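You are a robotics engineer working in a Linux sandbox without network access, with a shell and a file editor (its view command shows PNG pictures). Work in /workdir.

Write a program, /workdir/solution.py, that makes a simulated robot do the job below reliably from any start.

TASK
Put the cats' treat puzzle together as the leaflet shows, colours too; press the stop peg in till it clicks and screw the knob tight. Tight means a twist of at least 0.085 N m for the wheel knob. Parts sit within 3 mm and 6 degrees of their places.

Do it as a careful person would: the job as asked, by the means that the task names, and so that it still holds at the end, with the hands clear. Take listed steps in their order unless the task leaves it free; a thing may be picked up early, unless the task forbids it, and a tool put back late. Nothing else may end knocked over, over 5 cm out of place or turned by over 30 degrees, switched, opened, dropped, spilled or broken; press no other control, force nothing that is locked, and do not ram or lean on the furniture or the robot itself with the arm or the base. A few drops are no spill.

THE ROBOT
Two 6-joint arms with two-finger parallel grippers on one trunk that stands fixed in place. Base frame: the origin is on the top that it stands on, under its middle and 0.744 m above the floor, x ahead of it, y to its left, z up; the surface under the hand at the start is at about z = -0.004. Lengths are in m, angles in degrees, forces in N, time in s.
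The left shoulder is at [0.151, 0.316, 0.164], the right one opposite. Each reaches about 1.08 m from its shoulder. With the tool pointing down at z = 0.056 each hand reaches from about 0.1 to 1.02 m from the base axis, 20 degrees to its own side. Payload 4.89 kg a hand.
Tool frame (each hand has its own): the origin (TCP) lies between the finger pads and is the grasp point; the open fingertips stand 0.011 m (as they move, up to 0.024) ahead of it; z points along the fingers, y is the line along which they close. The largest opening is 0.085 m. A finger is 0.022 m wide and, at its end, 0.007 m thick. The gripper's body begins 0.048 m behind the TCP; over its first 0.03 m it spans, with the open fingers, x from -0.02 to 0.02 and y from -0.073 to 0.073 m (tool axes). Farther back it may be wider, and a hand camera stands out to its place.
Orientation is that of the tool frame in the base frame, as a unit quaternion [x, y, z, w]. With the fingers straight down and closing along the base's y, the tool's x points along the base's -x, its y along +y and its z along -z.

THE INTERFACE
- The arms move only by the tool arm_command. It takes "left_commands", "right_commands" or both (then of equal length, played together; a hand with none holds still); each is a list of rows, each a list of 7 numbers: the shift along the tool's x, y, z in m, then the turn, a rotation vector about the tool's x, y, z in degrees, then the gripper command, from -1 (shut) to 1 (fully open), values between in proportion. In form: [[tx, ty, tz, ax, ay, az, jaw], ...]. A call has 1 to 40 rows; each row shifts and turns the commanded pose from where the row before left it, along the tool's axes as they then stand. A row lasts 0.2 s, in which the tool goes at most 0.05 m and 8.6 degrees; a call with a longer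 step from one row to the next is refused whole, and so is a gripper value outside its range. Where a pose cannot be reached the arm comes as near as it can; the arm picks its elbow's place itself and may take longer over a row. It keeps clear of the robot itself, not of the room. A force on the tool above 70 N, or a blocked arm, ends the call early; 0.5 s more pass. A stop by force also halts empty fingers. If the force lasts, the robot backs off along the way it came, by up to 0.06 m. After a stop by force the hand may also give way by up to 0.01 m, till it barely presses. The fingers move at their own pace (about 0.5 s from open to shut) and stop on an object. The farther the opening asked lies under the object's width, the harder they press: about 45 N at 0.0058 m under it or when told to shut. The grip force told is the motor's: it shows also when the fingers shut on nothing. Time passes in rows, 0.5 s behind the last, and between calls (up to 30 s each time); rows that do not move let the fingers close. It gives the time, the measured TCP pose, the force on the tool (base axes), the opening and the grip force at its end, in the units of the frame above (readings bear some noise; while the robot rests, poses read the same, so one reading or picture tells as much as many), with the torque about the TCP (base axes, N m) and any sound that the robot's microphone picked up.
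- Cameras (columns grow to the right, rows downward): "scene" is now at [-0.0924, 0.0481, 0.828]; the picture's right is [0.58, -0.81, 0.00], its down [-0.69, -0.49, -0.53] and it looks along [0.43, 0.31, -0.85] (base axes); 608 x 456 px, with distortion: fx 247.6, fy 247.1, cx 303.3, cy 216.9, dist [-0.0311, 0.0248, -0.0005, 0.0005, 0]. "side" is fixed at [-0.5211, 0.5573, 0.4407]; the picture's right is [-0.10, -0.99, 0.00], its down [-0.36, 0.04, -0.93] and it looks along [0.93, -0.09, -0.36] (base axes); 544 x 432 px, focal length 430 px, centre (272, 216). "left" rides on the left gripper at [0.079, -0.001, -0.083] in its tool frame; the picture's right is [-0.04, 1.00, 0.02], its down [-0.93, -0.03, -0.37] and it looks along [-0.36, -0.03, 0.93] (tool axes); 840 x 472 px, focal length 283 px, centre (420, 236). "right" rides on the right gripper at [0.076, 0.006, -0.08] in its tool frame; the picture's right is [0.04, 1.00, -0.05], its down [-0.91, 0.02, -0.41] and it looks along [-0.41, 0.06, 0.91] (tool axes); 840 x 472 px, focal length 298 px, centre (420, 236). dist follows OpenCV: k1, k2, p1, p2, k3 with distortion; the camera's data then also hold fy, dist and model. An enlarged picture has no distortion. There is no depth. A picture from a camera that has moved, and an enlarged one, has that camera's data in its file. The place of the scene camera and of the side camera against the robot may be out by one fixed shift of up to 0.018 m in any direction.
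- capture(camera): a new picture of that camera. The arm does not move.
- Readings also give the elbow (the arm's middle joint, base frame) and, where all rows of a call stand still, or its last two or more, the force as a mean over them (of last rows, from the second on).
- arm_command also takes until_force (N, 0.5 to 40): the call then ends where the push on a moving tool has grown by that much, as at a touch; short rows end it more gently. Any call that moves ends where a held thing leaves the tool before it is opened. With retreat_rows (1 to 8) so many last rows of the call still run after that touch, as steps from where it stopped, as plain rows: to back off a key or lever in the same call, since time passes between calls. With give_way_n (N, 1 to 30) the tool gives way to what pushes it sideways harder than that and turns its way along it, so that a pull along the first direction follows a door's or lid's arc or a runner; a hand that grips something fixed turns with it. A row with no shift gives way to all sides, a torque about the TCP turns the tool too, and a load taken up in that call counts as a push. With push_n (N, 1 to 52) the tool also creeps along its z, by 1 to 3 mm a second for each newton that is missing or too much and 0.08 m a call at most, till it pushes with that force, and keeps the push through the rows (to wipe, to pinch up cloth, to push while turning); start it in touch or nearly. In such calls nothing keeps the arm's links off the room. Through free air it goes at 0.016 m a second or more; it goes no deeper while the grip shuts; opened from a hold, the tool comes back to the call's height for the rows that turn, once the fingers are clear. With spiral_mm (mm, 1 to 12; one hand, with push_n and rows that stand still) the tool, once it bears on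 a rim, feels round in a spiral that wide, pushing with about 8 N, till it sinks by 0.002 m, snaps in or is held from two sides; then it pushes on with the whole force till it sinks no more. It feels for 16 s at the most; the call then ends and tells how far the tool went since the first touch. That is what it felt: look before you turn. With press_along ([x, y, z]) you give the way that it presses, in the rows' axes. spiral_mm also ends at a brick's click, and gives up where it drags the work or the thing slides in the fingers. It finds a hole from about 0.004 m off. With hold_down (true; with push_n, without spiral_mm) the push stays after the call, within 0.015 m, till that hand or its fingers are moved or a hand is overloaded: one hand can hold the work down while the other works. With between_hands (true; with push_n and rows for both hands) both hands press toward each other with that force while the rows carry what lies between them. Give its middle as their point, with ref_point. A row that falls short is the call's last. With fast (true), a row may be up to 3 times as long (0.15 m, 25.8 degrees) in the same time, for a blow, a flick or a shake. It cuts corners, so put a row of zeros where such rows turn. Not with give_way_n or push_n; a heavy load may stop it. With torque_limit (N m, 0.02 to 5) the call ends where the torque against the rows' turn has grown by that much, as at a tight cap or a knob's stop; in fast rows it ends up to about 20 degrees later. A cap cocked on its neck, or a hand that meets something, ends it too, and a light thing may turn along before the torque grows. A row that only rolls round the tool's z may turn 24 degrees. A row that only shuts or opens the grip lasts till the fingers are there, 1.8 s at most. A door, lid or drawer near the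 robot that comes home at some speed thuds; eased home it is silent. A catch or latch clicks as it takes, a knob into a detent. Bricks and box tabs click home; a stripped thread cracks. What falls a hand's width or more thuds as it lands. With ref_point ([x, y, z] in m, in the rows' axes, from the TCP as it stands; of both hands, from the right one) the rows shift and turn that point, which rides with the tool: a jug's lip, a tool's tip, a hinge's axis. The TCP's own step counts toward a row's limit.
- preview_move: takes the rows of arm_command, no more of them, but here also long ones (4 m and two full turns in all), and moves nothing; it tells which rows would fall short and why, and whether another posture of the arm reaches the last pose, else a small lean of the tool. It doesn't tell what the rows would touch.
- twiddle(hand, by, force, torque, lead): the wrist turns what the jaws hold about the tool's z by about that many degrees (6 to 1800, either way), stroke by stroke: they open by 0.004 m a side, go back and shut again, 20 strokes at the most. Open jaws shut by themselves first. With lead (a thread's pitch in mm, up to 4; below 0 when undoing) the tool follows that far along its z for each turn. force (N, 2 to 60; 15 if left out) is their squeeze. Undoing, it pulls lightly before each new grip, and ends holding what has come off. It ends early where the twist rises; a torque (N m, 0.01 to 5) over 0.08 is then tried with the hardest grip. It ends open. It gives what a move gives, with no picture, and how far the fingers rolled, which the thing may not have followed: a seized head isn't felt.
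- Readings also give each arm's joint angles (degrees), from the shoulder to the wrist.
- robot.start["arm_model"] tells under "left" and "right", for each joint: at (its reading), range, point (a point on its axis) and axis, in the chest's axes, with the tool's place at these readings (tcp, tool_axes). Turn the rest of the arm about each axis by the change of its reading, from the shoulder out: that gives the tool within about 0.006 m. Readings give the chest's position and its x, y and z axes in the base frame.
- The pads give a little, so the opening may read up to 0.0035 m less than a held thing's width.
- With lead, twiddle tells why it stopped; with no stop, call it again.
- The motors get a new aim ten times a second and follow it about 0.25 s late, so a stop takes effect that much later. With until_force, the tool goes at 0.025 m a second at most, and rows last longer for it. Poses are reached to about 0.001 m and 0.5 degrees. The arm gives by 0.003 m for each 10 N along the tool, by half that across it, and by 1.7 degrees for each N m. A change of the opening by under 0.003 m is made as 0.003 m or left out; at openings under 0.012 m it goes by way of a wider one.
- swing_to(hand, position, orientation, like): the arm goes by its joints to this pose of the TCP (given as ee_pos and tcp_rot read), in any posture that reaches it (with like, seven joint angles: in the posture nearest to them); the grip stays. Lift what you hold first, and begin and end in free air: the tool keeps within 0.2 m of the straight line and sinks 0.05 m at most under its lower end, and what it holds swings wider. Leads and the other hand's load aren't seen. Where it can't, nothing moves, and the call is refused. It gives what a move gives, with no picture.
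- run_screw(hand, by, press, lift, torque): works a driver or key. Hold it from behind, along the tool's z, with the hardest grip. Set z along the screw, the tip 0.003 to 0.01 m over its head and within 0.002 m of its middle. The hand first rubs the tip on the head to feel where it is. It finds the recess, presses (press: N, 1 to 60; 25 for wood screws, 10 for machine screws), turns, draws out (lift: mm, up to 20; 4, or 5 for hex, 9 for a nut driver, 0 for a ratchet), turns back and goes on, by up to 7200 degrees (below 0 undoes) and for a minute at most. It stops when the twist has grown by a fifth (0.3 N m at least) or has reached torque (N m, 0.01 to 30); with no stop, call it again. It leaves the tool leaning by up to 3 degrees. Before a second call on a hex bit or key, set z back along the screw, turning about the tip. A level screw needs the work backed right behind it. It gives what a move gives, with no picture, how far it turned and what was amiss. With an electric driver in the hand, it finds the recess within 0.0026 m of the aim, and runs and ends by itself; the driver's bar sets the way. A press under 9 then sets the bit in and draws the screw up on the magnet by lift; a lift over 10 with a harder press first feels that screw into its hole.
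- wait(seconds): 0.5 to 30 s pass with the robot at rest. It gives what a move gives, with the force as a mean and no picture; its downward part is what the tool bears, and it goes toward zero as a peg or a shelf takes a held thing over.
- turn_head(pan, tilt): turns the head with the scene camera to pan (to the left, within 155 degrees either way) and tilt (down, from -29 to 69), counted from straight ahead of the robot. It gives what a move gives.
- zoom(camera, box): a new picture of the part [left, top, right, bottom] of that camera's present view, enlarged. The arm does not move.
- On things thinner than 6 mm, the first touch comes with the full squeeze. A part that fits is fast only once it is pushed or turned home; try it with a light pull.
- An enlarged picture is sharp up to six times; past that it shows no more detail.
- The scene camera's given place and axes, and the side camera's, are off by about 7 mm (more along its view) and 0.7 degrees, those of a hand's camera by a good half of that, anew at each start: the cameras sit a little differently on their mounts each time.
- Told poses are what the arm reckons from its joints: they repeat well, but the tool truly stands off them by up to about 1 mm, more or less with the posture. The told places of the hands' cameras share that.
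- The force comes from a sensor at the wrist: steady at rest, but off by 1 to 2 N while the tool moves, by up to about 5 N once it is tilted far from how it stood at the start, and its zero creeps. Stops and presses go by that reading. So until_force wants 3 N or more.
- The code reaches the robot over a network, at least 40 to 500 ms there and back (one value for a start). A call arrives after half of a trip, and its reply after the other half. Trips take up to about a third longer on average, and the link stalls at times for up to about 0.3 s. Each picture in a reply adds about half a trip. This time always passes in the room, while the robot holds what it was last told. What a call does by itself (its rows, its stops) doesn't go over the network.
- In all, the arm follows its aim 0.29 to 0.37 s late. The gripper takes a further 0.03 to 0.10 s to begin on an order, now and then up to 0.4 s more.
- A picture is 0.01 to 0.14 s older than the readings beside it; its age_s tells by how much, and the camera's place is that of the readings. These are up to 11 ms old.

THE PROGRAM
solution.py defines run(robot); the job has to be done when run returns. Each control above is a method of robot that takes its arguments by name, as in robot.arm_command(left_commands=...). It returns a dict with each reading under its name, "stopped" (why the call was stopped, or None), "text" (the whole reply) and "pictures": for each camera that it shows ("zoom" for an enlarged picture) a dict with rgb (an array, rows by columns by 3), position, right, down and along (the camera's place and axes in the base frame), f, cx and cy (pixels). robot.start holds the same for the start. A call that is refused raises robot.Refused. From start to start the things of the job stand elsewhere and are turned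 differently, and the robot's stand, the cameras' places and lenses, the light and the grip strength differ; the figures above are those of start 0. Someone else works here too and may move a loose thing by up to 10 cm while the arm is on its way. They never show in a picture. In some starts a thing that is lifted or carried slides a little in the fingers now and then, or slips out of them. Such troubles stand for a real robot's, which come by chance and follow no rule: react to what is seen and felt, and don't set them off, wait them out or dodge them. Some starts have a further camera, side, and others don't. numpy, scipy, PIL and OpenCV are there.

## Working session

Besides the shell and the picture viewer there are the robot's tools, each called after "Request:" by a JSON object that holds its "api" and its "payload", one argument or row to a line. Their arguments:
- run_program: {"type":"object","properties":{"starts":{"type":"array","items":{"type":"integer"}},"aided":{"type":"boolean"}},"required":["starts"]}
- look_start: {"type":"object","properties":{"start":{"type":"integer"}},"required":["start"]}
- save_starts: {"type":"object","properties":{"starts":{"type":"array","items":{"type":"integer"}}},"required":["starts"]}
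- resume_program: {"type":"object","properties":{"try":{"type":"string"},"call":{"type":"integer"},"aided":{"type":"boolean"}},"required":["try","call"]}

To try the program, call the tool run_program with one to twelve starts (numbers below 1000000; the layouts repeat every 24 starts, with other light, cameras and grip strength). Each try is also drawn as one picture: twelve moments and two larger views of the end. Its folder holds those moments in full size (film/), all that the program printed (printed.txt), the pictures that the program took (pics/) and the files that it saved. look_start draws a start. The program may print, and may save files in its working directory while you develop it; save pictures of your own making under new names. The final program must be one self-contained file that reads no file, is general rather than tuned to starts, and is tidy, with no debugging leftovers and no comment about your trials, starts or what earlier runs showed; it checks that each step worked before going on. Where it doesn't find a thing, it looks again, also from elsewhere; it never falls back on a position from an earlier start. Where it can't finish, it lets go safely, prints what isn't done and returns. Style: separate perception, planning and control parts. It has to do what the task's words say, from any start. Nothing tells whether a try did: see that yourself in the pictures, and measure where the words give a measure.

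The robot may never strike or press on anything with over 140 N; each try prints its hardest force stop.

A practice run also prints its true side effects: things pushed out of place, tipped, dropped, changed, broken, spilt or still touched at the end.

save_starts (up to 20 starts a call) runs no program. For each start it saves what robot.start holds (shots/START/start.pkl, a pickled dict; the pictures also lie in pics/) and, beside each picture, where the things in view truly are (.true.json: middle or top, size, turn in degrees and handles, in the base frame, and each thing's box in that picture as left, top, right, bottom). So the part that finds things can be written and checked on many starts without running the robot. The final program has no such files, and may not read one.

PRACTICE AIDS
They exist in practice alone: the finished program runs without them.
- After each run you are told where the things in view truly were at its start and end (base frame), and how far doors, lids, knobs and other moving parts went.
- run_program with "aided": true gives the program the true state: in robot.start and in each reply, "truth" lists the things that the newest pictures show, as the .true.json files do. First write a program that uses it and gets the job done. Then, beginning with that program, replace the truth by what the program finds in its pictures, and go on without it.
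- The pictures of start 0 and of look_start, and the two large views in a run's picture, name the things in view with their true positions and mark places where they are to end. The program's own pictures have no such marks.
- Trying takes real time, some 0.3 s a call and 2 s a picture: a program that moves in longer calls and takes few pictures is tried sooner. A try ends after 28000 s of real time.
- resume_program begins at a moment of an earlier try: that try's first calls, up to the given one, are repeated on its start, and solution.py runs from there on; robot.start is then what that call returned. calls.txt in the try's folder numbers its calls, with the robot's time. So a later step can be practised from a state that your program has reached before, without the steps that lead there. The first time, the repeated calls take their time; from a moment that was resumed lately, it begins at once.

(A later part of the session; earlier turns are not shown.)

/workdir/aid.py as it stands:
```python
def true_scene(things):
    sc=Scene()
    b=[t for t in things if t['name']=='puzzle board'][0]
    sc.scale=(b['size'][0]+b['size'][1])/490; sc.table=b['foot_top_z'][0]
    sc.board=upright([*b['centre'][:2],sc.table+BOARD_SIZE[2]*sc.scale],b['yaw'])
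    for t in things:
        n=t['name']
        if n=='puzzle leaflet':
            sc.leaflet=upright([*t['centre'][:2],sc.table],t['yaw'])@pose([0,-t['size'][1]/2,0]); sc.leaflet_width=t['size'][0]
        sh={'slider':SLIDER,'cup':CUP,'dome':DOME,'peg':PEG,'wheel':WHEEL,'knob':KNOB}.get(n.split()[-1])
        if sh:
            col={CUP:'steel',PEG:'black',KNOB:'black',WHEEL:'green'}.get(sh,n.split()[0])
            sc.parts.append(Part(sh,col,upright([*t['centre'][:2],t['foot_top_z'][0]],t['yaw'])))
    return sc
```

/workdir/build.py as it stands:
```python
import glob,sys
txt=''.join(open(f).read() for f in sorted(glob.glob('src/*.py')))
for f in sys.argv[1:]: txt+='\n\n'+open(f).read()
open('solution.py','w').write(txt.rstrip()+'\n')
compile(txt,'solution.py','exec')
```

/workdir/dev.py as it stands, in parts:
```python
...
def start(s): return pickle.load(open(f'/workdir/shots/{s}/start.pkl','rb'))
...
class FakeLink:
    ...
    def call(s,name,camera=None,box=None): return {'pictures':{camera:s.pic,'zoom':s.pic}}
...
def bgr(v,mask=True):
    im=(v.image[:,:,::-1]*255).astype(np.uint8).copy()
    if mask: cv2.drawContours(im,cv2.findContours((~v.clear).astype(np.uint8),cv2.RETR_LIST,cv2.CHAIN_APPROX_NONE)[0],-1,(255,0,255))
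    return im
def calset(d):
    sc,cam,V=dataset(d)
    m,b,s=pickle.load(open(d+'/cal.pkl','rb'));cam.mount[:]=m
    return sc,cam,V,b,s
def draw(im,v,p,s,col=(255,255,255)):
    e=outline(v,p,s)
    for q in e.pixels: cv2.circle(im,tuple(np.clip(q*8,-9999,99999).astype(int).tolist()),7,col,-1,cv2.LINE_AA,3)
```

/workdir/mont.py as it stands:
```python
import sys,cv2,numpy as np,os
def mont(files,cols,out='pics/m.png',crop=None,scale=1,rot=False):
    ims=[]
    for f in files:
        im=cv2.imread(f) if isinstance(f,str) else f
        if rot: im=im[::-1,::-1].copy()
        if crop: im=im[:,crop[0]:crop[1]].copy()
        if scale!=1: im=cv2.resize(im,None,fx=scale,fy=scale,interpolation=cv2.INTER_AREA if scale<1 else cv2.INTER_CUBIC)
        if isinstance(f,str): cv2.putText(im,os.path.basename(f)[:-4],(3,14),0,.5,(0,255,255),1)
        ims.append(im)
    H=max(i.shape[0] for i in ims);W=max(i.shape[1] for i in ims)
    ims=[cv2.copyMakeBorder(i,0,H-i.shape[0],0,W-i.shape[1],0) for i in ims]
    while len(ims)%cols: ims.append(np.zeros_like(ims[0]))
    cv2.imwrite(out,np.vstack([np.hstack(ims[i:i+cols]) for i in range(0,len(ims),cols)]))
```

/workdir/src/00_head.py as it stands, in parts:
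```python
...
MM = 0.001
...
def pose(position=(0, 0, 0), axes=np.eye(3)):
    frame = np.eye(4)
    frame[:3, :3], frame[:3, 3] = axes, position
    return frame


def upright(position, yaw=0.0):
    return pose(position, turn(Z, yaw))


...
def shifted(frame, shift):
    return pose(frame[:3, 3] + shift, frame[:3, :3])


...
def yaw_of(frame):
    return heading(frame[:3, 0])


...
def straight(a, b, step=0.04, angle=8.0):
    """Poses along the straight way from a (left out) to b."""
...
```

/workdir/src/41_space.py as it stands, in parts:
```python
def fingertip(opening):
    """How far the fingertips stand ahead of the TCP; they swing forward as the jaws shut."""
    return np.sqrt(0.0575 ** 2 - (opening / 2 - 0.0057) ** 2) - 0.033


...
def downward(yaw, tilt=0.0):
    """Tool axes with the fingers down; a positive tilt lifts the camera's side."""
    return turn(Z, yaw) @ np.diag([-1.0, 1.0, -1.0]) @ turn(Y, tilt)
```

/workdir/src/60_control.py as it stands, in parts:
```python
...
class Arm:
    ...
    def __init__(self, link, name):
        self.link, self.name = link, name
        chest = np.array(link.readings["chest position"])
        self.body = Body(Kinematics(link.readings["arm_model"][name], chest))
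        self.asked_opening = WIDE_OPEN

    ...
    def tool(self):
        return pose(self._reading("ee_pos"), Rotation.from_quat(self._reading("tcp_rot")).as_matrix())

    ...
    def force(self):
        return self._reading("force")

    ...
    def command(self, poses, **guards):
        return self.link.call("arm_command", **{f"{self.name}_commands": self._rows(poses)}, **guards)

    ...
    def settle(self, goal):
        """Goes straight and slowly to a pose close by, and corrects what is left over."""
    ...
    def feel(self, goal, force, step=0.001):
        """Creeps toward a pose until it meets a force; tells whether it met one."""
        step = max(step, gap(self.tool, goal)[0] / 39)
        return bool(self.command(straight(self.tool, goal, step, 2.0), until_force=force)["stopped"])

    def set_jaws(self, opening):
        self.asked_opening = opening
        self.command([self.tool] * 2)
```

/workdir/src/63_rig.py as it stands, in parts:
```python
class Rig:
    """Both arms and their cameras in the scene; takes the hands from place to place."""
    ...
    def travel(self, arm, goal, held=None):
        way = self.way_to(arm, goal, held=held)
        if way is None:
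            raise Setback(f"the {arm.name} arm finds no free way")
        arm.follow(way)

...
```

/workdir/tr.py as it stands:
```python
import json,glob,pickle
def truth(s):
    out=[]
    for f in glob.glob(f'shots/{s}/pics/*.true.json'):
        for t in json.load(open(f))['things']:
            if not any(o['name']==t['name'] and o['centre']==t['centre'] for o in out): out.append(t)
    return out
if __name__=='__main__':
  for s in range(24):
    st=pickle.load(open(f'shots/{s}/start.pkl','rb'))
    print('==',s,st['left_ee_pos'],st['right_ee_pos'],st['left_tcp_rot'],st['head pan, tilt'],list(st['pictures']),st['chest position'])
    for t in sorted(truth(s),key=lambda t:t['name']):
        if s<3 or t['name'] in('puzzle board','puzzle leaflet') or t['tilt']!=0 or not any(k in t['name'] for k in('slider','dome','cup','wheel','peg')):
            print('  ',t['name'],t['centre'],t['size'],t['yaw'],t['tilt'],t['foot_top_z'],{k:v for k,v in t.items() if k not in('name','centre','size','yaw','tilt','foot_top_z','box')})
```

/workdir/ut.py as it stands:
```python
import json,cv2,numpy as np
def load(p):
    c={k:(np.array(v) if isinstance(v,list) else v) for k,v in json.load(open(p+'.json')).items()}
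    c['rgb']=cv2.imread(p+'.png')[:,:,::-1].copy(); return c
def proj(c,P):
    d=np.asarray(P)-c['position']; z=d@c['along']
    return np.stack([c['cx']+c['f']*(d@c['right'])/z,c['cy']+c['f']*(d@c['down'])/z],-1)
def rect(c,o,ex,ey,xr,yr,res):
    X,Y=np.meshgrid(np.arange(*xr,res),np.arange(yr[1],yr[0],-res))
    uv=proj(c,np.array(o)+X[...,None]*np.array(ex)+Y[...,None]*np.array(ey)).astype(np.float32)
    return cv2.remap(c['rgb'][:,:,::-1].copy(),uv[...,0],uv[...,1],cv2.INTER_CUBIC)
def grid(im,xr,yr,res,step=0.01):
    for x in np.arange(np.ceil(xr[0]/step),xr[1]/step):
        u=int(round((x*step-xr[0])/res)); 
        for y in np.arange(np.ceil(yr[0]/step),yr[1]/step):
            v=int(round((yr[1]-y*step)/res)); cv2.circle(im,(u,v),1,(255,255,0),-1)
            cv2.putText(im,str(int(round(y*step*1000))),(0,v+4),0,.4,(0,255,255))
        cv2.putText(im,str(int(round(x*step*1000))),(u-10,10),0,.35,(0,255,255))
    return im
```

```bash
cd /workdir && grep -vE "^(left|right|chest|head|time_s)" runs/011_start1/printed.txt | sed 's/stopped in row \([0-9]*\) (left hand): the force on the tool changed.*tool got/HIT\1/; s/\[.stopped., .text.*//; s/stop: None//; s/  */ /g' | cut -c1-190
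```

```text
red slider t 44.5
 tilt 30 look err [ 0.11 0.05 -0.24] yaw 0.2 tilt 0/0.0 sc 0.99
 shut w=20.0 F [-0.5 -0.3 0. ] T [ 0.02 -0.09 -0.05] open 13.2 grip 0.0 []
 held exp err [183.56 71.64 40.14] yaw 42.5 tilt 0/0.5 sc 1.00 | fit err [183.89 70.47 40.07] yaw 42.4 tilt 0/1.9 sc 0.06 d [-1.55 -0.07 -0.81]
 board [0.42 0.11 0.37] -0.02 0.77
 over F [-0.3 -0.2 0.9] T [-0.07 -0.08 -0.02] open 13.2 grip 0.0 []
 down [ 0.03 1.19 -0.89] F [-0.5 -0.7 0.5] T [-0.01 -0.09 -0.06] open 13.2 grip 0.1 []
 entry err [179.39 73.1 27.48] yaw 37.5 tilt 0/0.0 sc 0.05 off [ 2.01 -4.09 0.01]
 push [ 0.5 0.17 -0.26] F [-0.6 -0.2 0.4] T [ 0.01 -0.08 0.02] open 24.0 grip 0.0 []
 push [ 0.42 0.37 -0.66] F [-0.3 -0.6 -0.1] T [ 0.07 -0.04 0.02] open 24.0 grip 0.0 []
 push [ 0.33 0.44 -0.76] F [-0.2 -0.4 -0.2] T [ 0.05 -0.05 -0.02] open 24.0 grip 0.1 []
 push [-0.41 0.34 -0.26] F [-0.4 -0.6 -0.3] T [ 0.07 -0.06 0.02] open 24.0 grip 0.1 []
 set err [ 3.91 -123.4 27.47] yaw -73.5 tilt 0/0.0 sc 0.16 off [-5.59 -3.93 -0. ]
blue slider t 93.2
 tilt 0 look err [ 0.27 0.21 -0.57] yaw 0.6 tilt 0/0.0 sc 0.99
 shut w=20.0 F [-0.4 -0.2 0. ] T [ 0.01 -0.03 0.03] open 20.0 grip 16.9 []
 held exp err [0.15 0.27 0.43] yaw 0.6 tilt 0/0.3 sc 1.00 | fit err [ 0.03 -0. 0.35] yaw 0.6 tilt 0/0.8 sc 0.98 d [ 0.14 -0.33 0.08]
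 board [-0.26 0.34 -0.22] 0.18 0.88
 over F [-0.5 0. 0.1] T [ 0. -0.08 -0.02] open 20.0 grip 17.6 []
 down [-0.26 0.26 -0.5 ] F [-0.5 -0.8 1.9] T [0. 0. 0.02] open 19.6 grip 18.1 []
 entry err [-0.01 -0.51 -0.18] yaw -0.4 tilt 0/0.0 sc 0.96 off [-0. -0.84 -0.44]
 push [ 0.18 -0.15 0.15] F [-0.5 -0.8 -0.1] T [ 0.1 -0.07 -0.01] open 24.4 grip 0.0 []
 push [ 0.21 -0.59 0.25] F [-0.8 -0.4 0. ] T [ 0. -0.08 0. ] open 24.4 grip 0.2 []
 push [ 0.36 -0.25 0.25] F [ 0. -0.3 0.4] T [0.01 0.02 0.01] open 24.4 grip 0.0 []
 set err [-2.27 2.19 0.35] yaw 0.5 tilt 0/0.0 sc 0.50 off [ 0.48 -3.2 0.09]
yellow slider t 135.6
 tilt 0 look err [ 0.18 0.31 -0.11] yaw 0.2 tilt 0/0.0 sc 0.99
 shut w=20.0 F [-1. -0.1 0.8] T [-0.02 -0.12 0.01] open 20.0 grip 18.3 []
 held exp err [-0.25 0.02 0.59] yaw 0.6 tilt 0/0.3 sc 1.00 | fit err [-0.37 0.01 0.2 ] yaw 0.8 tilt 0/0.7 sc 1.00 d [-0.2 0.13 0.39]
 board [-0.04 -0.27 0.03] -0.17 0.99
 over F [-0.8 0.1 -0.6] T [-0.02 -0.09 0.01] open 20.0 grip 17.8 []
 down [-0.28 -0.73 -0.39] F [-0.2 0.2 0.8] T [ 0.03 -0.03 -0.03] open 20.0 grip 18.0 []
 entry err [0.37 0.27 0.18] yaw -0.1 tilt 0/0.0 sc 0.95 off [ 0.58 0.36 -0.1 ]
 push [ 0.74 0.05 -0.18] F [-0.4 -0.8 -0.1] T [ 0.08 -0.05 -0.01] open 23.6 grip 0.0 []
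 push [0.09 0.45 0.02] F [-0.9 -0.4 0.6] T [ 0. -0.11 -0.01] open 23.6 grip 0.1 []
 set err [-3.24 3.3 0.39] yaw 0.8 tilt 0/0.0 sc 0.40 off [-0.33 -3.84 0.1 ]
black stop peg t 173.6
 tilt 0 look err [-0.24 0.27 -0.41] yaw 8.7 tilt 0/0.0 sc 0.89
 shut w=21.0 F [-0.5 -0.1 0.8] T [-0.01 -0.05 0.01] open 20.0 grip 18.0 []
 held exp err [0.45 0.48 0.19] yaw 9.0 tilt 0/0.2 sc 1.00 | fit err [-1.53 -1.52 4.53] yaw 8.5 tilt 0/14.7 sc 1.00 d [-1.13 0.12 -4.85]
 board [ 0.06 0.08 -0.25] 0.03 0.99
 over F [-0.7 -0.2 0.1] T [ 0. -0.1 0.03] open 20.0 grip 18.1 []
 down [-0.14 0.43 15.62] stop: HIT3 F [-0.3 0.2 0.2] T [-0.01 -0.06 0.03] open 20.0 grip 18.0 []
 down [-0.24 0.43 15.72] stop: HIT4 F [0. 0.3 0.2] T [-0.03 -0.03 0.02] open 20.0 grip 17.8 []
 down [-0.24 0.43 15.52] stop: HIT3 F [ 0.1 -0.3 0.1] T [0.03 0.01 0.01] open 20.0 grip 18.1 []
 loose err [ 1.01 0.47 -10.62] yaw 7.8 tilt 16/0.0 sc 0.59 off [0.39 1.93 0.05]
 press [ 0.9 0.28 11.19] stop: HIT7 F [-0.7 0.5 0.8] T [-0.06 -0.1 0.01] open 0.0 grip 19.6 []

 press [ 0.8 0.68 11.09] stop: HIT7 F [0.3 0.9 2.1] T [-0.08 -0.03 -0.01] open 0.0 grip 20.4 []

 press [ 0.8 0.78 10.99] stop: HIT7 F [0.3 0.8 2.3] T [-0.08 -0.04 -0.01] open 0.0 grip 20.3 []

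 press [ 1. 0.68 10.99] stop: HIT7 F [0.4 0.8 2.2] T [-0.11 -0.02 0. ] open 0.0 grip 20.2 []

 press [ 0.7 0.58 10.99] stop: HIT6 F [ 0.5 -0.1 2.4] T [ 0.04 -0.04 0. ] open 0.0 grip 19.8 []

 press [ 1.1 0.78 10.89] stop: HIT7 F [0.3 0.4 2.1] T [-0.02 -0.05 0. ] open 0.0 grip 19.7 []

 set err [-1.12 -0.64 -9.65] yaw 7.5 tilt 19/0.0 sc 0.36 off [-0.57 1.33 0.01]
steel cup t 214.2
 tilt 0 look err [-0.25 0.31 0.12] yaw 0.6 tilt 0/0.0 sc 0.91
 shut w=48.3 F [-0.5 -0.2 0.5] T [ 0. -0.04 0. ] open 47.6 grip 17.8 []
 held exp err [ 0.18 -0.4 0.72] yaw 1.6 tilt 0/0.1 sc 1.00 | fit err [-0.49 -0.47 0.75] yaw 1.6 tilt 0/0.8 sc 0.91 d [ 0.44 0.12 -0.03]
 board [-0.48 -0.91 -0.07] -0.04 0.93
 over F [-0.1 -0.1 -0.3] T [-0.03 -0.01 0.02] open 47.6 grip 17.7 []
 down [-0.28 0.03 3. ] stop: HIT18 F [-0.9 -0.6 0.9] T [ 0.08 -0.14 0.02] open 47.6 grip 17.9 []
 down [-0.28 0.13 2.9 ] stop: HIT4 F [-1. -0.8 0.3] T [ 0.09 -0.12 0.01] open 47.6 grip 17.8 []
 down [-0.08 0.13 2.9 ] stop: HIT4 F [-0.9 -0.5 0.4] T [ 0.08 -0.16 0.01] open 47.6 grip 17.7 []
 set err [ 1.4 0.78 -1.63] yaw 0.9 tilt 0/0.0 sc 0.63 off [-1.26 1.81 0.21]
steel cup t 237.2
 tilt 15 look err [-0.05 -0.01 0.29] yaw -0.4 tilt 0/0.0 sc 0.99
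 shut w=48.3 F [-0.8 -0.3 0.6] T [ 0. -0.09 -0.05] open 48.0 grip 19.2 []
 held exp err [0.5 0.39 1.28] yaw 0.3 tilt 0/0.3 sc 1.00 | fit err [0.18 0.44 1.4 ] yaw 0.3 tilt 0/0.4 sc 0.94 d [ 0.27 0.15 -0.06]
 board [0.26 0.35 0.19] 0.02 0.95
 over F [-0.3 -0.3 0. ] T [ 0.04 -0.02 0.02] open 48.0 grip 19.4 []
 down [0.48 0.1 2.88] stop: HIT18 F [-0.8 0.3 1.6] T [-0.06 -0.15 0.03] open 48.0 grip 19.1 []
 down [0.48 0.1 2.88] stop: HIT4 F [-0.6 0.2 1.5] T [-0.06 -0.13 0.02] open 48.0 grip 19.1 []
 down [0.38 0.3 2.78] stop: HIT4 F [-0.6 0.2 1.1] T [-0.03 -0.08 0.03] open 48.0 grip 19.1 []
 set err [ 1.07 0.64 -0.82] yaw -0.5 tilt 0/0.0 sc 0.79 off [0.06 1.29 0.84]
steel cup t 265.2
 tilt 0 look err [0.2 0.14 0.2 ] yaw 0.7 tilt 0/0.0 sc 0.92
 shut w=48.3 F [-0.1 -0.1 0.4] T [-0.01 0.02 -0.01] open 48.0 grip 17.6 []
 held exp err [-0.51 0.24 0.3 ] yaw 0.4 tilt 0/0.1 sc 1.00 | fit err [-0.75 0.58 0.96] yaw 0.4 tilt 0/0.7 sc 0.90 d [ 0.02 0.36 -0.65]
 board [-0.02 0.58 0.05] 0.00 0.83
 over F [-0.5 -0.5 0.2] T [ 0.08 -0.05 0.01] open 48.0 grip 17.9 []
 down [0.15 0.26 3.07] stop: HIT19 F [ 0.1 0.3 -0.1] T [-0.02 0. 0.01] open 48.0 grip 17.3 []
 down [0.15 0.16 3.07] stop: HIT3 F [-0.3 -0.2 -0.1] T [ 0.04 -0.09 -0.01] open 48.0 grip 17.5 []
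 down [0.15 0.16 3.07] stop: HIT4 F [-0.2 -0.2 -0.1] T [ 0.03 -0.06 0. ] open 48.0 grip 17.3 []
 set err [ 1.53 -0.12 -1.26] yaw -0.1 tilt 0/0.0 sc 0.70 off [-1.02 1.11 0.35]
red dome t 292.6
 tilt 0 look err [-0. 0.57 1.01] yaw -0.1 tilt 0/0.0 sc 1.00
 shut w=17.9 F [-0.7 0.1 0.2] T [-0.02 -0.08 0.02] open 17.6 grip 17.7 []
 held exp err [0.32 0.15 0.42] yaw 0.2 tilt 0/0.4 sc 1.00 | fit err [0.25 0.33 0.6 ] yaw 0.2 tilt 0/3.5 sc 1.00 d [-1.25 0.24 -0.21]
 board [ 0.08 -0.57 -0.2 ] 0.02 0.80
 over F [-0.8 0. 0.3] T [-0.01 -0.1 0.01] open 17.6 grip 17.4 []
 down [0.41 0.22 1.97] stop: HIT10 F [-0.5 0. -0.5] T [-0.01 -0.06 0. ] open 17.6 grip 18.0 []
 down [0.01 0.02 1.87] stop: HIT3 F [-0.6 -0.2 0.6] T [ 0. -0.05 0. ] open 17.6 grip 17.7 []
 down [0.41 0.22 1.87] stop: HIT3 F [-0.1 0.4 0.6] T [-0.06 0. 0.01] open 17.6 grip 18.1 []
 set err [ 0.69 0.12 -0.45] yaw 0.8 tilt 0/0.0 sc 0.98 off [0.49 2.12 0.52]
blue dome t 314.6
 tilt 0 look err [ 0.08 -0.45 0.94] yaw 0.1 tilt 0/0.0 sc 1.00
 shut w=17.9 F [-1.2 0.8 2.6] T [-0.08 -0.12 -0.01] open 17.6 grip 18.0 []
 held exp err [ 0.85 -0.16 1.04] yaw 0.3 tilt 0/0.2 sc 1.00 | fit err [-0.05 -0.4 1.38] yaw 0.3 tilt 0/3.6 sc 1.00 d [-0.27 0.06 -0.37]
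 board [-0.16 0.09 0.02] -0.03 0.86
 over F [-0.8 0.4 0.5] T [-0.06 -0.09 0. ] open 17.6 grip 17.6 []
 down [-0.19 -0.83 1.86] stop: HIT11 F [-0.5 -0.7 0.9] T [ 0.11 -0.05 0. ] open 17.6 grip 17.1 []
 down [0.21 0.27 1.86] stop: HIT3 F [-0.3 -0.7 0.7] T [0.02 0. 0.01] open 17.6 grip 17.7 []
 down [-0.19 -0.23 1.86] stop: HIT3 F [-0.9 0.3 0.9] T [-0.1 -0.06 -0.02] open 17.6 grip 17.9 []
 set err [ 0.8 0.73 -0.33] yaw 0.0 tilt 0/0.0 sc 1.00 off [-0.97 0.57 0.62]
yellow dome t 338.4
 tilt 0 look err [0.25 0.25 1.04] yaw -0.1 tilt 0/0.0 sc 1.00
 shut w=17.9 F [-0.2 0.4 0.2] T [-0.08 -0.02 -0.01] open 17.6 grip 17.5 []
 held exp err [0.55 0.25 0.94] yaw 0.6 tilt 0/0.2 sc 1.00 | fit err [-0.03 0.54 1.17] yaw 0.7 tilt 0/4.3 sc 1.00 d [-0.87 0.31 -0.29]
 board [0.16 0.33 0.22] 0.00 0.90
 over F [-0.6 0.4 0. ] T [-0.06 -0.07 0.01] open 17.6 grip 18.2 []
 down [0.1 0.11 2.03] stop: HIT11 F [-1.2 0.7 0.6] T [-0.13 -0.13 0.03] open 17.6 grip 17.5 []
 down [0.3 0.41 2.03] stop: HIT3 F [-1. 0.6 1.1] T [-0.09 -0.12 0.02] open 17.6 grip 17.4 []
 down [0.4 0.31 2.03] stop: HIT3 F [-0.8 0.6 0.7] T [-0.13 -0.12 0.01] open 17.6 grip 18.1 []
 set err [ 0.94 -0.24 -0.15] yaw 0.6 tilt 0/0.0 sc 0.97 off [-1.77 0.51 0.58]
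green wheel t 361.1
 tilt 0 look err [ 0.17 -0.36 0.52] yaw 0.6 tilt 0/0.0 sc 0.79
 shut w=25.2 F [-0.8 0. 0.1] T [ 0.01 -0.08 0. ] open 24.8 grip 17.7 []
 held exp err [-0.31 0.05 -0.07] yaw 0.3 tilt 0/0.2 sc 1.00 | fit err [-0.29 0.06 -0.2 ] yaw 1.2 tilt 0/0.2 sc 0.83 d [-0.05 0.01 0.12]
 board [-0.07 0.15 -0.01] 0.01 0.76
 over F [-1.1 -0.5 -0.1] T [ 0.08 -0.13 0.03] open 24.8 grip 18.1 []
 down [ 0.27 0.41 -0.53] stop: HIT33 F [-0.2 0.1 0.8] T [-0.08 -0.02 0.01] open 24.8 grip 18.3 []
 set err [-0.3 -0.25 -0.41] yaw 0.3 tilt 0/0.0 sc 0.83 off [-0.54 -0.04 -0.24]
black knob t 385.6
 tilt 0 look err [ 0.16 -0.27 -0.04] yaw -1.3 tilt 0/0.0 sc 1.00
 shut w=28.4 F [-0.9 -0.1 0.3] T [ 0.03 -0.13 0. ] open 28.4 grip 17.0 []
 held exp err [0.41 0.27 0.97] yaw -1.4 tilt 0/0.3 sc 1.00 | fit err [0.5 0.21 0.97] yaw -1.4 tilt 0/0.5 sc 0.97 d [-0.12 -0.06 -0.01]
 board [ 0.05 -0.28 0.04] -0.07 0.95
 over F [ 0.1 0. -0.3] T [-0.01 0.01 -0.01] open 28.4 grip 18.1 []
 down [-0.23 0.46 6.09] stop: HIT8 F [-1.5 0. -0.1] T [ 0.05 -0.02 0. ] open 28.4 grip 18.0 []
fingers rolled: 1060.0
strokes: 7 [-1.53 0.26 4.59] 
fingers rolled: 900.0
strokes: 6 [-1.93 1.06 1.69] 
fingers rolled: 84.0
strokes: 3
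stopped: the twist at the wrist rose to the torque asked for [-3.03 1.56 1.39] 
 set err [ 0.2 0.29 -0.06] yaw -122.8 tilt 0/0.0 sc 0.98 off [-3.3 -0.3 0.17]
```

View /workdir/runs/011_start1/film.png

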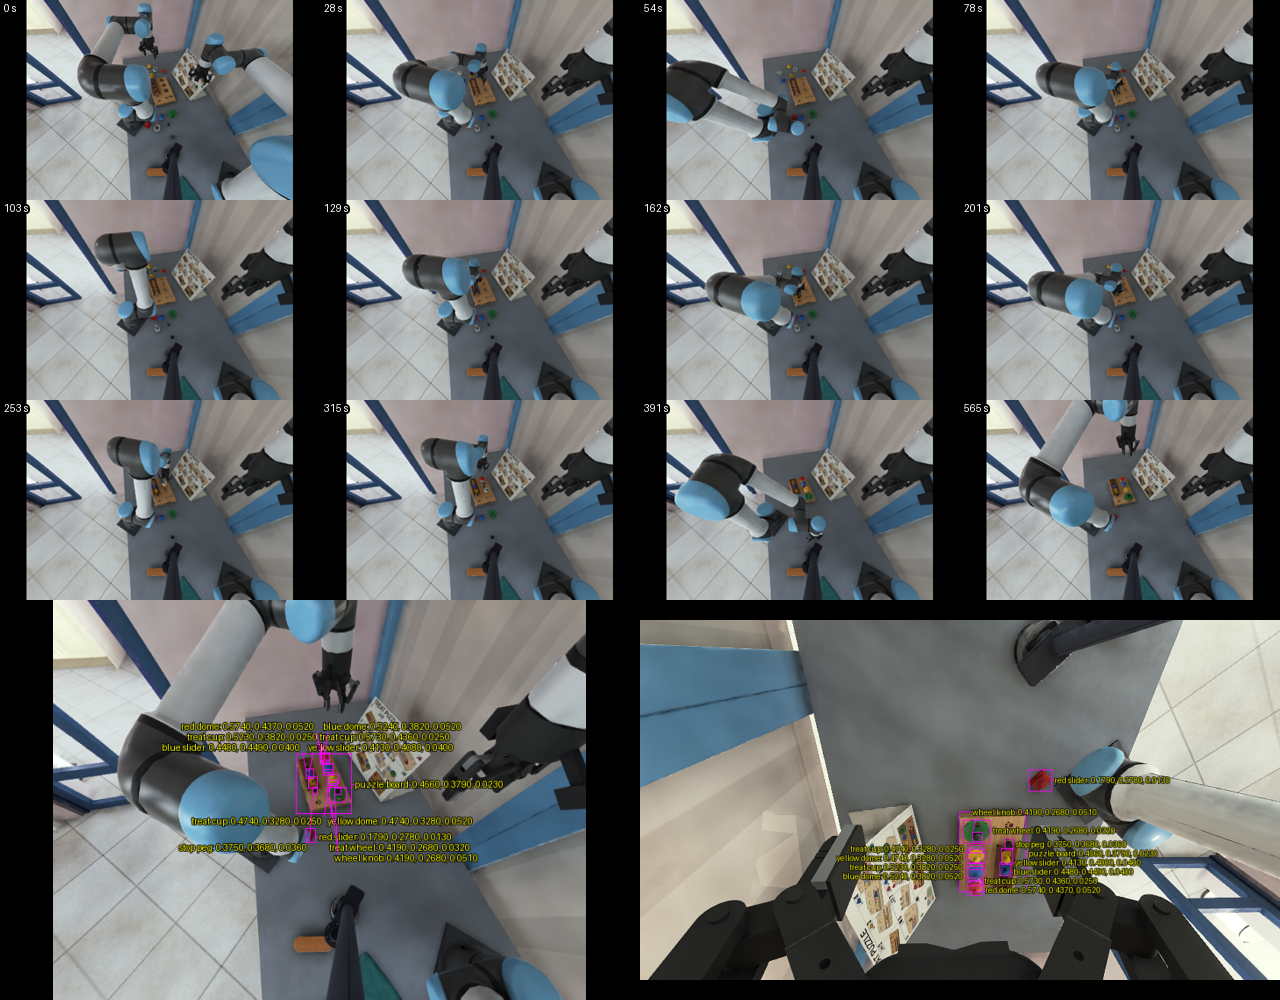

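```bash
cd /workdir && rm pics/m.png && python3 - <<E
from dev import *
ims=[]
for d in('runs/011_start1','runs/011_start2'):
  sc,cam,V,b,s=calset(d)
  for t,v,rd in V:
    if t.startswith('held') and t not in('held yellow slider','held yellow dome','held blue dome') or t in('set blue slider','set black knob','loose black stop peg'):
        n=t.split(' ',1)[1];p=replace([p for p in sc.parts if p.name==n][0],frame=rd['frame'])
        im=bgr(v);draw(im,v,p,s);ims.append(im[20:452,200:640])
mont(ims[1:],4,scale=.9)
E
```

```text
(no output)
```

View /workdir/pics/m.png

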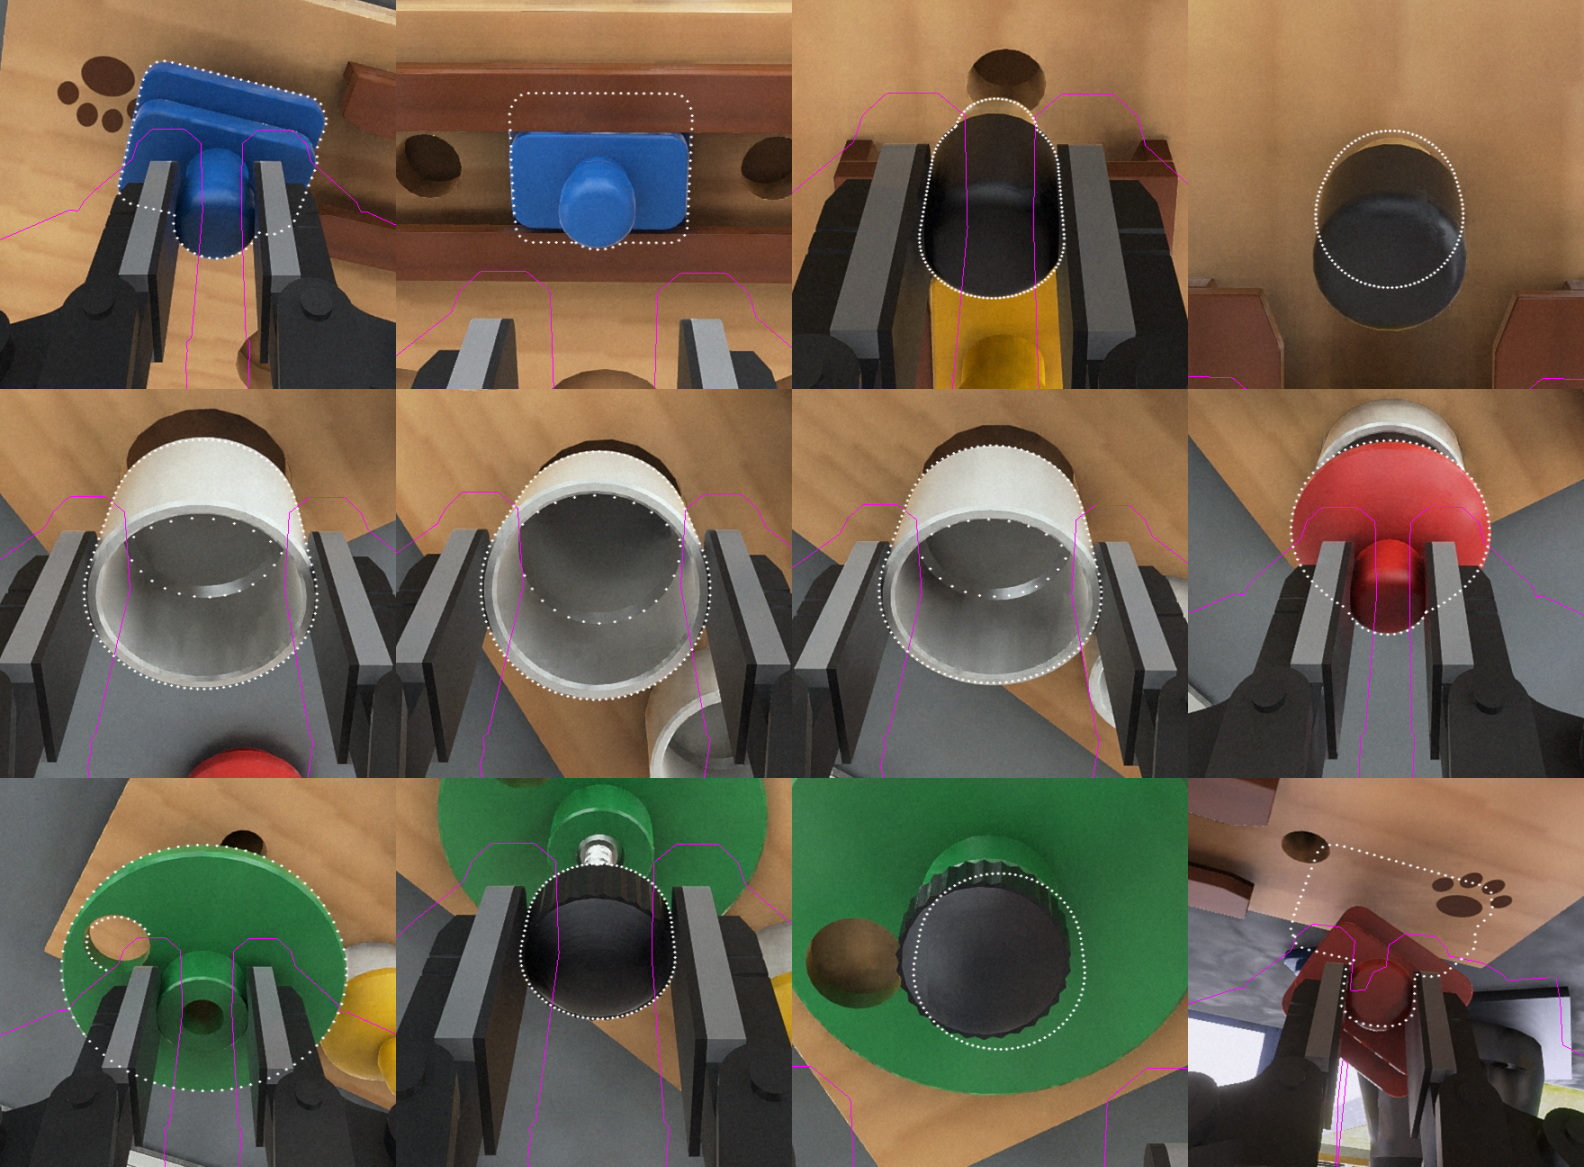

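```bash
cd /workdir && tail -12 runs/011_start1/calls.txt | cut -c1-150; cat > x_test.py <<'E'
def run(robot):
    np.set_printoptions(precision=2,suppress=True,linewidth=160)
    print([k for k in robot.start if 'left' not in k and 'right' not in k])
    robot.start.setdefault('arm_model',ARM)
    rig=Rig(robot);link=rig.link;L=rig.left;rig.scene.table=-.005
    def say(tag):
        r=link.readings
        print(tag,'F',L.force,'T',L.torque,'z %.1f'%(L.tool[2,3]/MM),'yaw %.1f'%yaw_of(L.tool),[l[:90] for l in r['text'].split('\n') if not l.startswith(('left','right','chest','head','time'))])
    P=pose([.375,.368,.0518+fingertip(0)],downward(-42));L.asked_opening=0
    rig.travel(L,shifted(P,Z*.05));L.settle(shifted(P,Z*.003))
    L.feel(shifted(P,-Z*.02),4);say('touch')
    for i in range(8):
        L.command([shifted(L.tool,-Z*.003)]*3);say('step')
        print([(t['centre'],t['tilt']) for t in link.call('capture',camera='left')['truth'] if 'peg' in t['name']])
        if L.force[2]>50: break
    L.command(straight(L.tool,shifted(P,Z*.06),.02))
    K=pose([.419,.268,.0701],downward(0));L.asked_opening=.044
    rig.travel(L,shifted(K,Z*.05));L.settle(K);L.set_jaws(0)
    for tq in(.05,.1,.15,.2,.3,.45,.7):
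        L.command([L.tool@upright((0,0,0),a) for a in np.arange(1,21)*.5],torque_limit=tq,push_n=25);say('tq %.2f'%tq)
        print([(t['centre'],t['yaw']) for t in link.call('capture',camera='left')['truth'] if t['name'] in('puzzle board','wheel knob','treat wheel')])
E
python3 - <<'E'
import pickle
st=pickle.load(open('/workdir/shots/0/start.pkl','rb'))
open('/workdir/x_arm.py','w').write('ARM='+repr(st['arm_model'])+'\n')
E
python3 build.py x_arm.py x_test.py
```

```text
296 402.4 s arm_command
297 403.4 s arm_command
298 405.5 s arm_command
299 471.9 s twiddle
300 534.8 s twiddle
301 558.2 s twiddle
302 559.6 s arm_command
303 561.2 s arm_command
304 561.3 s zoom
305 561.5 s preview_move
306 564.5 s arm_command
307 564.6 s capture
```

Request:
{"api": "resume_program", "payload": {
  "try": "011_start1",
  "call": 307,
  "aided": true
}}

```text
start 1: the program ran to its end; ended at 620 s after 41 calls; force stops 1, the hardest at 70 N; side effects: tp wheel is still touched; tp knob is still touched; picture: runs/012_start1/film.png
truly, at the start (base frame, m): puzzle board middle [0.458, 0.379, 0.023], turned -132.0 degrees; yellow slider middle [0.589, 0.58, 0.013], turned 30.0 degrees; treat cup middle [0.682, 0.596, 0.011], turned -87.0 degrees; yellow dome middle [0.696, 0.691, 0.013], turned -131.0 degrees; blue slider middle [0.482, 0.618, 0.013], turned -58.0 degrees; treat cup middle [0.111, 0.202, 0.011], turned -177.0 degrees; blue dome middle [0.213, 0.225, 0.013], turned -150.0 degrees; red slider middle [0.094, 0.287, 0.013], turned -169.0 degrees; treat cup middle [0.542, 0.714, 0.011], turned -94.0 degrees; red dome middle [0.722, 0.502, 0.013], turned -108.0 degrees; treat wheel middle [0.295, 0.158, 0.004], turned -149.0 degrees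; stop peg middle [0.184, 0.136, 0.011], turned -119.0 degrees; wheel knob middle [0.114, 0.062, 0.004], turned -132.0 degrees; puzzle leaflet middle [0.702, 0.188, 0.127], turned -126.0 degrees
truly, at the end (base frame, m): puzzle board middle [0.456, 0.379, 0.023], turned -132.0 degrees; yellow slider middle [0.413, 0.409, 0.04], turned 47.0 degrees; treat cup middle [0.573, 0.436, 0.025], turned -104.0 degrees; yellow dome middle [0.474, 0.328, 0.052], turned -163.0 degrees; blue slider middle [0.448, 0.449, 0.04], turned -133.0 degrees; treat cup middle [0.523, 0.382, 0.025], turned -72.0 degrees; blue dome middle [0.524, 0.382, 0.052], turned -133.0 degrees; red slider middle [0.179, 0.278, 0.013], turned -174.0 degrees; treat cup middle [0.474, 0.328, 0.025], turned -133.0 degrees; red dome middle [0.574, 0.437, 0.052], turned -58.0 degrees; treat wheel middle [0.419, 0.268, 0.031], turned -143.0 degrees; stop peg middle [0.374, 0.366, 0.025], turned -33.0 degrees; wheel knob middle [0.419, 0.268, 0.051], turned 96.0 degrees; puzzle leaflet middle [0.702, 0.188, 0.127], turned -126.0 degrees
37.9 []
[([0.374, 0.367, 0.029], 7)]
step F [-4.2 -3.  27.4] T [-0.25  0.17  0.04] z 68.6 yaw 137.9 []
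[([0.374, 0.367, 0.029], 6)]
step F [0.6 0.5 1.5] T [-0.07  0.08  0.01] z 65.2 yaw 137.9 ['heard: snap', 'stops so far: 1, the hardest at 70 N', 'stopped in row 3 (left hand): the force on the tool passed its limit at 70 N (the readings']
[([0.374, 0.366, 0.025], 0)]
step F [-1.4  0.   9.9] T [-0.07  0.18 -0.01] z 65.1 yaw 137.9 ['stops so far: 1, the hardest at 70 N']
[([0.374, 0.366, 0.025], 0)]
tq 0.05 F [-0.6  0.1  1.5] T [-0.02 -0.12 -0.05] z 69.7 yaw 179.7 ['stops so far: 1, the hardest at 70 N', 'stopped in row 3 (left hand): the torque grew by the amount asked; the commanded pose is n']
[([0.456, 0.379, 0.023], -132.0), ([0.419, 0.268, 0.032], -134.0), ([0.419, 0.268, 0.051], 97.0)]
tq 0.10 F [-0.9  0.6  1.5] T [-0.14 -0.06  0.04] z 62.5 yaw 170.0 ['stops so far: 1, the hardest at 70 N', 'stopped in row 20 (left hand): the torque grew by the amount asked; the commanded pose is ']
[([0.456, 0.379, 0.023], -132.0), ([0.419, 0.268, 0.032], -134.0), ([0.419, 0.268, 0.051], 96.0)]
tq 0.15 F [-0.1  0.4  1.2] T [-0.05  0.02 -0.03] z 62.2 yaw 169.8 ['stops so far: 1, the hardest at 70 N', 'stopped in row 3 (left hand): the torque grew by the amount asked; the commanded pose is n']
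[([0.456, 0.379, 0.023], -132.0), ([0.419, 0.268, 0.032], -134.0), ([0.419, 0.268, 0.051], 96.0)]
tq 0.20 F [-1.4  0.   1.5] T [ 0.01 -0.1   0.03] z 60.1 yaw 167.4 ['stops so far: 1, the hardest at 70 N', 'stopped in row 8 (left hand): the torque grew by the amount asked; the commanded pose is n']
[([0.456, 0.379, 0.023], -132.0), ([0.419, 0.268, 0.032], -134.0), ([0.419, 0.268, 0.051], 96.0)]
tq 0.30 F [-0.5 -1.1  1.6] T [ 0.1  -0.08  0.11] z 52.3 yaw 162.2 ['stops so far: 1, the hardest at 70 N', 'stopped in row 14 (left hand): the torque grew by the amount asked; the commanded pose is ']
[([0.456, 0.379, 0.023], -132.0), ([0.419, 0.268, 0.031], -134.0), ([0.419, 0.268, 0.051], 96.0)]
tq 0.45 F [-0.6 -0.7  1.3] T [ 0.08 -0.02  0.05] z 52.2 yaw 161.2 ['stops so far: 1, the hardest at 70 N', 'stopped in row 5 (left hand): the torque grew by the amount asked; the commanded pose is n']
[([0.456, 0.379, 0.023], -132.0), ([0.419, 0.268, 0.031], -135.0), ([0.419, 0.268, 0.051], 96.0)]
tq 0.70 F [-5.7 -3.1 26.1] T [0.   0.17 0.47] z 52.1 yaw 152.2 ['stops so far: 1, the hardest at 70 N']
[([0.456, 0.379, 0.023], -132.0), ([0.419, 0.268, 0.031], -143.0), ([0.419, 0.268, 0.051], 96.0)]
```

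```bash
cd /workdir && head -16 runs/012_start1/printed.txt | cut -c1-200
```

```text
['stopped', 'text', 'time_s', 'chest position', 'chest axes', 'head pan, tilt', 'taken', 'truth', 'pictures', 'arm_model']
touch F [-0.2  0.4  1. ] T [-0.08 -0.02  0.01] z 76.2 yaw 137.9 ['stopped in row 6 (left hand): the force on the tool changed by as much as was asked; the c']
step F [1.3 1.5 7.5] T [-0.06 -0.06  0.  ] z 76.0 yaw 137.9 []
[([0.375, 0.368, 0.035], 21)]
step F [ 1.4  4.2 14.2] T [-0.01 -0.07  0.  ] z 75.5 yaw 137.9 []
[([0.376, 0.369, 0.034], 23)]
step F [ 2.4  5.5 19.6] T [ 0.01 -0.13 -0.03] z 74.8 yaw 137.9 []
[([0.376, 0.369, 0.034], 25)]
step F [-1.5 -1.8 13.2] T [-0.19  0.04  0.02] z 69.1 yaw 137.9 []
[([0.374, 0.367, 0.029], 7)]
step F [-2.9 -2.5 21.5] T [-0.23  0.05  0.03] z 68.9 yaw 137.9 []
[([0.374, 0.367, 0.029], 7)]
step F [-4.2 -3.  27.4] T [-0.25  0.17  0.04] z 68.6 yaw 137.9 []
[([0.374, 0.367, 0.029], 6)]
step F [0.6 0.5 1.5] T [-0.07  0.08  0.01] z 65.2 yaw 137.9 ['heard: snap', 'stops so far: 1, the hardest at 70 N', 'stopped in row 3 (left hand): the force on the tool passed its limit at 70 N (the r
[([0.374, 0.366, 0.025], 0)]
```

```bash
cd /workdir && python3 - <<'E'
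s=open('x_test.py').read()
a=s.index("    for i in range(8):");b=s.index("    L.command(straight(L.tool,shifted(P,Z*.06)")
s=s[:a]+'''    for F in(15,25,30,35,40,45,50):
        L.command([L.tool]*8,push_n=F);say('push %d'%F)
        print([(t['centre'],t['tilt']) for t in link.call('capture',camera='left')['truth'] if 'peg' in t['name']],link.readings.get('heard'))
        if L.tool[2,3]<.066: break
'''+s[b:]
a=s.index(";L.set_jaws(0)")
s=s[:a]+'''
    for tq in(.09,.13,.17,.22,.3,.4,.6,1.0):
        r=link.call('twiddle',hand='left',by=40,force=15,torque=tq,lead=1.0);say('tq %.2f'%tq)
        print([(t['centre'],t['yaw']) for t in link.call('capture',camera='left')['truth'] if t['name'] in('puzzle board','wheel knob','treat wheel')])
'''
open('x_test.py','w').write(s)
E
python3 build.py x_arm.py x_test.py
```

```text
(no output)
```

Request:
{"api": "resume_program", "payload": {
  "try": "011_start1",
  "call": 307,
  "aided": true
}}

```text
start 1: the program ran to its end; ended at 687 s after 41 calls; force stops 0; side effects: the hand isn't clear of tp wheel; picture: runs/013_start1/film.png
truly, at the start (base frame, m): puzzle board middle [0.458, 0.379, 0.023], turned -132.0 degrees; yellow slider middle [0.589, 0.58, 0.013], turned 30.0 degrees; treat cup middle [0.682, 0.596, 0.011], turned -87.0 degrees; yellow dome middle [0.696, 0.691, 0.013], turned -131.0 degrees; blue slider middle [0.482, 0.618, 0.013], turned -58.0 degrees; treat cup middle [0.111, 0.202, 0.011], turned -177.0 degrees; blue dome middle [0.213, 0.225, 0.013], turned -150.0 degrees; red slider middle [0.094, 0.287, 0.013], turned -169.0 degrees; treat cup middle [0.542, 0.714, 0.011], turned -94.0 degrees; red dome middle [0.722, 0.502, 0.013], turned -108.0 degrees; treat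 wheel middle [0.295, 0.158, 0.004], turned -149.0 degrees; stop peg middle [0.184, 0.136, 0.011], turned -119.0 degrees; wheel knob middle [0.114, 0.062, 0.004], turned -132.0 degrees; puzzle leaflet middle [0.702, 0.188, 0.127], turned -126.0 degrees
truly, at the end (base frame, m): puzzle board middle [0.455, 0.379, 0.023], turned -133.0 degrees; yellow slider middle [0.412, 0.409, 0.04], turned 46.0 degrees; yellow dome middle [0.472, 0.328, 0.052], turned -163.0 degrees; blue slider middle [0.447, 0.449, 0.04], turned -133.0 degrees; blue dome middle [0.522, 0.382, 0.052], turned -134.0 degrees; red slider middle [0.179, 0.278, 0.013], turned -174.0 degrees; red dome middle [0.573, 0.436, 0.052], turned -58.0 degrees; treat wheel middle [0.417, 0.269, 0.032], turned -135.0 degrees; stop peg middle [0.373, 0.368, 0.03], turned -35.0 degrees; wheel knob middle [0.416, 0.269, 0.051], turned 95.0 degrees; puzzle leaflet middle [0.702, 0.188, 0.127], turned -126.0 degrees
6 31.5] T [-0.27  0.21  0.05] z 70.3 yaw 137.9 []
[([0.375, 0.368, 0.03], 10)] None
push 35 F [-7.  -8.4 34.7] T [-0.25  0.21  0.05] z 70.2 yaw 138.1 []
[([0.375, 0.368, 0.03], 10)] None
push 40 F [-8.2 -8.6 40.1] T [-0.28  0.24  0.05] z 70.0 yaw 138.1 []
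[([0.375, 0.367, 0.03], 10)] None
push 45 F [-9.3 -9.1 43.4] T [-0.25  0.23  0.04] z 69.8 yaw 138.1 []
[([0.375, 0.367, 0.03], 10)] None
push 50 F [-10.   -9.7  48.8] T [-0.23  0.32  0.08] z 69.6 yaw 138.1 []
[([0.375, 0.367, 0.03], 10)] None
tq 0.09 F [-0.8  0.6  0.4] T [-0.11 -0.09  0.01] z 69.9 yaw 173.8 ['fingers rolled: 5.0', 'strokes: 2', 'stopped: the twist at the wrist rose to the torque asked for']
[([0.456, 0.379, 0.023], -132.0), ([0.419, 0.269, 0.032], -134.0), ([0.419, 0.268, 0.051], 99.0)]
tq 0.13 F [-0.8 -0.2  0.4] T [ 0.02 -0.07  0.01] z 70.0 yaw 162.8 ['fingers rolled: 5.0', 'strokes: 2', 'stopped: the twist at the wrist rose to the torque asked for']
[([0.456, 0.379, 0.023], -133.0), ([0.419, 0.269, 0.032], -134.0), ([0.418, 0.268, 0.051], 99.0)]
tq 0.17 F [-0.3 -0.2  0.6] T [ 0.02 -0.02  0.02] z 70.2 yaw 151.8 ['fingers rolled: 6.0', 'strokes: 2', 'stopped: the twist at the wrist rose to the torque asked for']
[([0.456, 0.379, 0.023], -133.0), ([0.418, 0.269, 0.032], -134.0), ([0.418, 0.269, 0.051], 99.0)]
tq 0.22 F [-0.3 -0.5 -0.1] T [ 0.07 -0.02  0.  ] z 70.4 yaw 136.4 ['fingers rolled: 12.0', 'strokes: 2', 'stopped: the twist at the wrist rose to the torque asked for']
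[([0.455, 0.379, 0.023], -133.0), ([0.418, 0.269, 0.032], -134.0), ([0.417, 0.269, 0.051], 98.0)]
tq 0.30 F [-0.2  0.3  1.1] T [-0.06  0.01  0.02] z 70.7 yaw 126.3 ['fingers rolled: 5.0', 'strokes: 2', 'stopped: the twist at the wrist rose to the torque asked for']
[([0.455, 0.379, 0.023], -133.0), ([0.417, 0.269, 0.032], -134.0), ([0.417, 0.269, 0.051], 99.0)]
tq 0.40 F [-0.7 -0.1 -0.3] T [-0.01 -0.06  0.  ] z 70.8 yaw 105.8 ['fingers rolled: 7.0', 'strokes: 2', 'stopped: the twist at the wrist rose to the torque asked for']
[([0.455, 0.379, 0.023], -133.0), ([0.417, 0.269, 0.032], -135.0), ([0.417, 0.269, 0.051], 99.0)]
tq 0.60 F [-0.7  0.4  0.6] T [-0.08 -0.06  0.01] z 70.8 yaw 65.7 ['fingers rolled: 40.0', 'strokes: 1']
[([0.455, 0.379, 0.023], -133.0), ([0.417, 0.269, 0.032], -135.0), ([0.416, 0.269, 0.051], 95.0)]
tq 1.00 F [-1.1  0.3  0.8] T [-0.09 -0.12  0.01] z 70.8 yaw 25.4 ['fingers rolled: 40.0', 'strokes: 1']
[([0.455, 0.379, 0.023], -133.0), ([0.417, 0.269, 0.032], -135.0), ([0.416, 0.269, 0.051], 95.0)]
```

```bash
cd /workdir && head -14 runs/013_start1/printed.txt | cut -c1-200
```

```text
['stopped', 'text', 'time_s', 'chest position', 'chest axes', 'head pan, tilt', 'taken', 'truth', 'pictures', 'arm_model']
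touch F [-0.5  0.4  2.1] T [-0.04 -0.12  0.  ] z 76.3 yaw 137.9 ['stopped in row 7 (left hand): the force on the tool changed by as much as was asked; the c']
push 15 F [ 1.9  4.1 15.2] T [ 0.03 -0.1   0.01] z 75.4 yaw 137.9 []
[([0.376, 0.369, 0.034], 24)] None
push 25 F [-4.7 -4.7 20. ] T [-0.13  0.16  0.02] z 70.6 yaw 137.9 []
[([0.375, 0.368, 0.03], 11)] None
push 30 F [-6.  -7.6 31.5] T [-0.27  0.21  0.05] z 70.3 yaw 137.9 []
[([0.375, 0.368, 0.03], 10)] None
push 35 F [-7.  -8.4 34.7] T [-0.25  0.21  0.05] z 70.2 yaw 138.1 []
[([0.375, 0.368, 0.03], 10)] None
push 40 F [-8.2 -8.6 40.1] T [-0.28  0.24  0.05] z 70.0 yaw 138.1 []
[([0.375, 0.367, 0.03], 10)] None
push 45 F [-9.3 -9.1 43.4] T [-0.25  0.23  0.04] z 69.8 yaw 138.1 []
[([0.375, 0.367, 0.03], 10)] None
```

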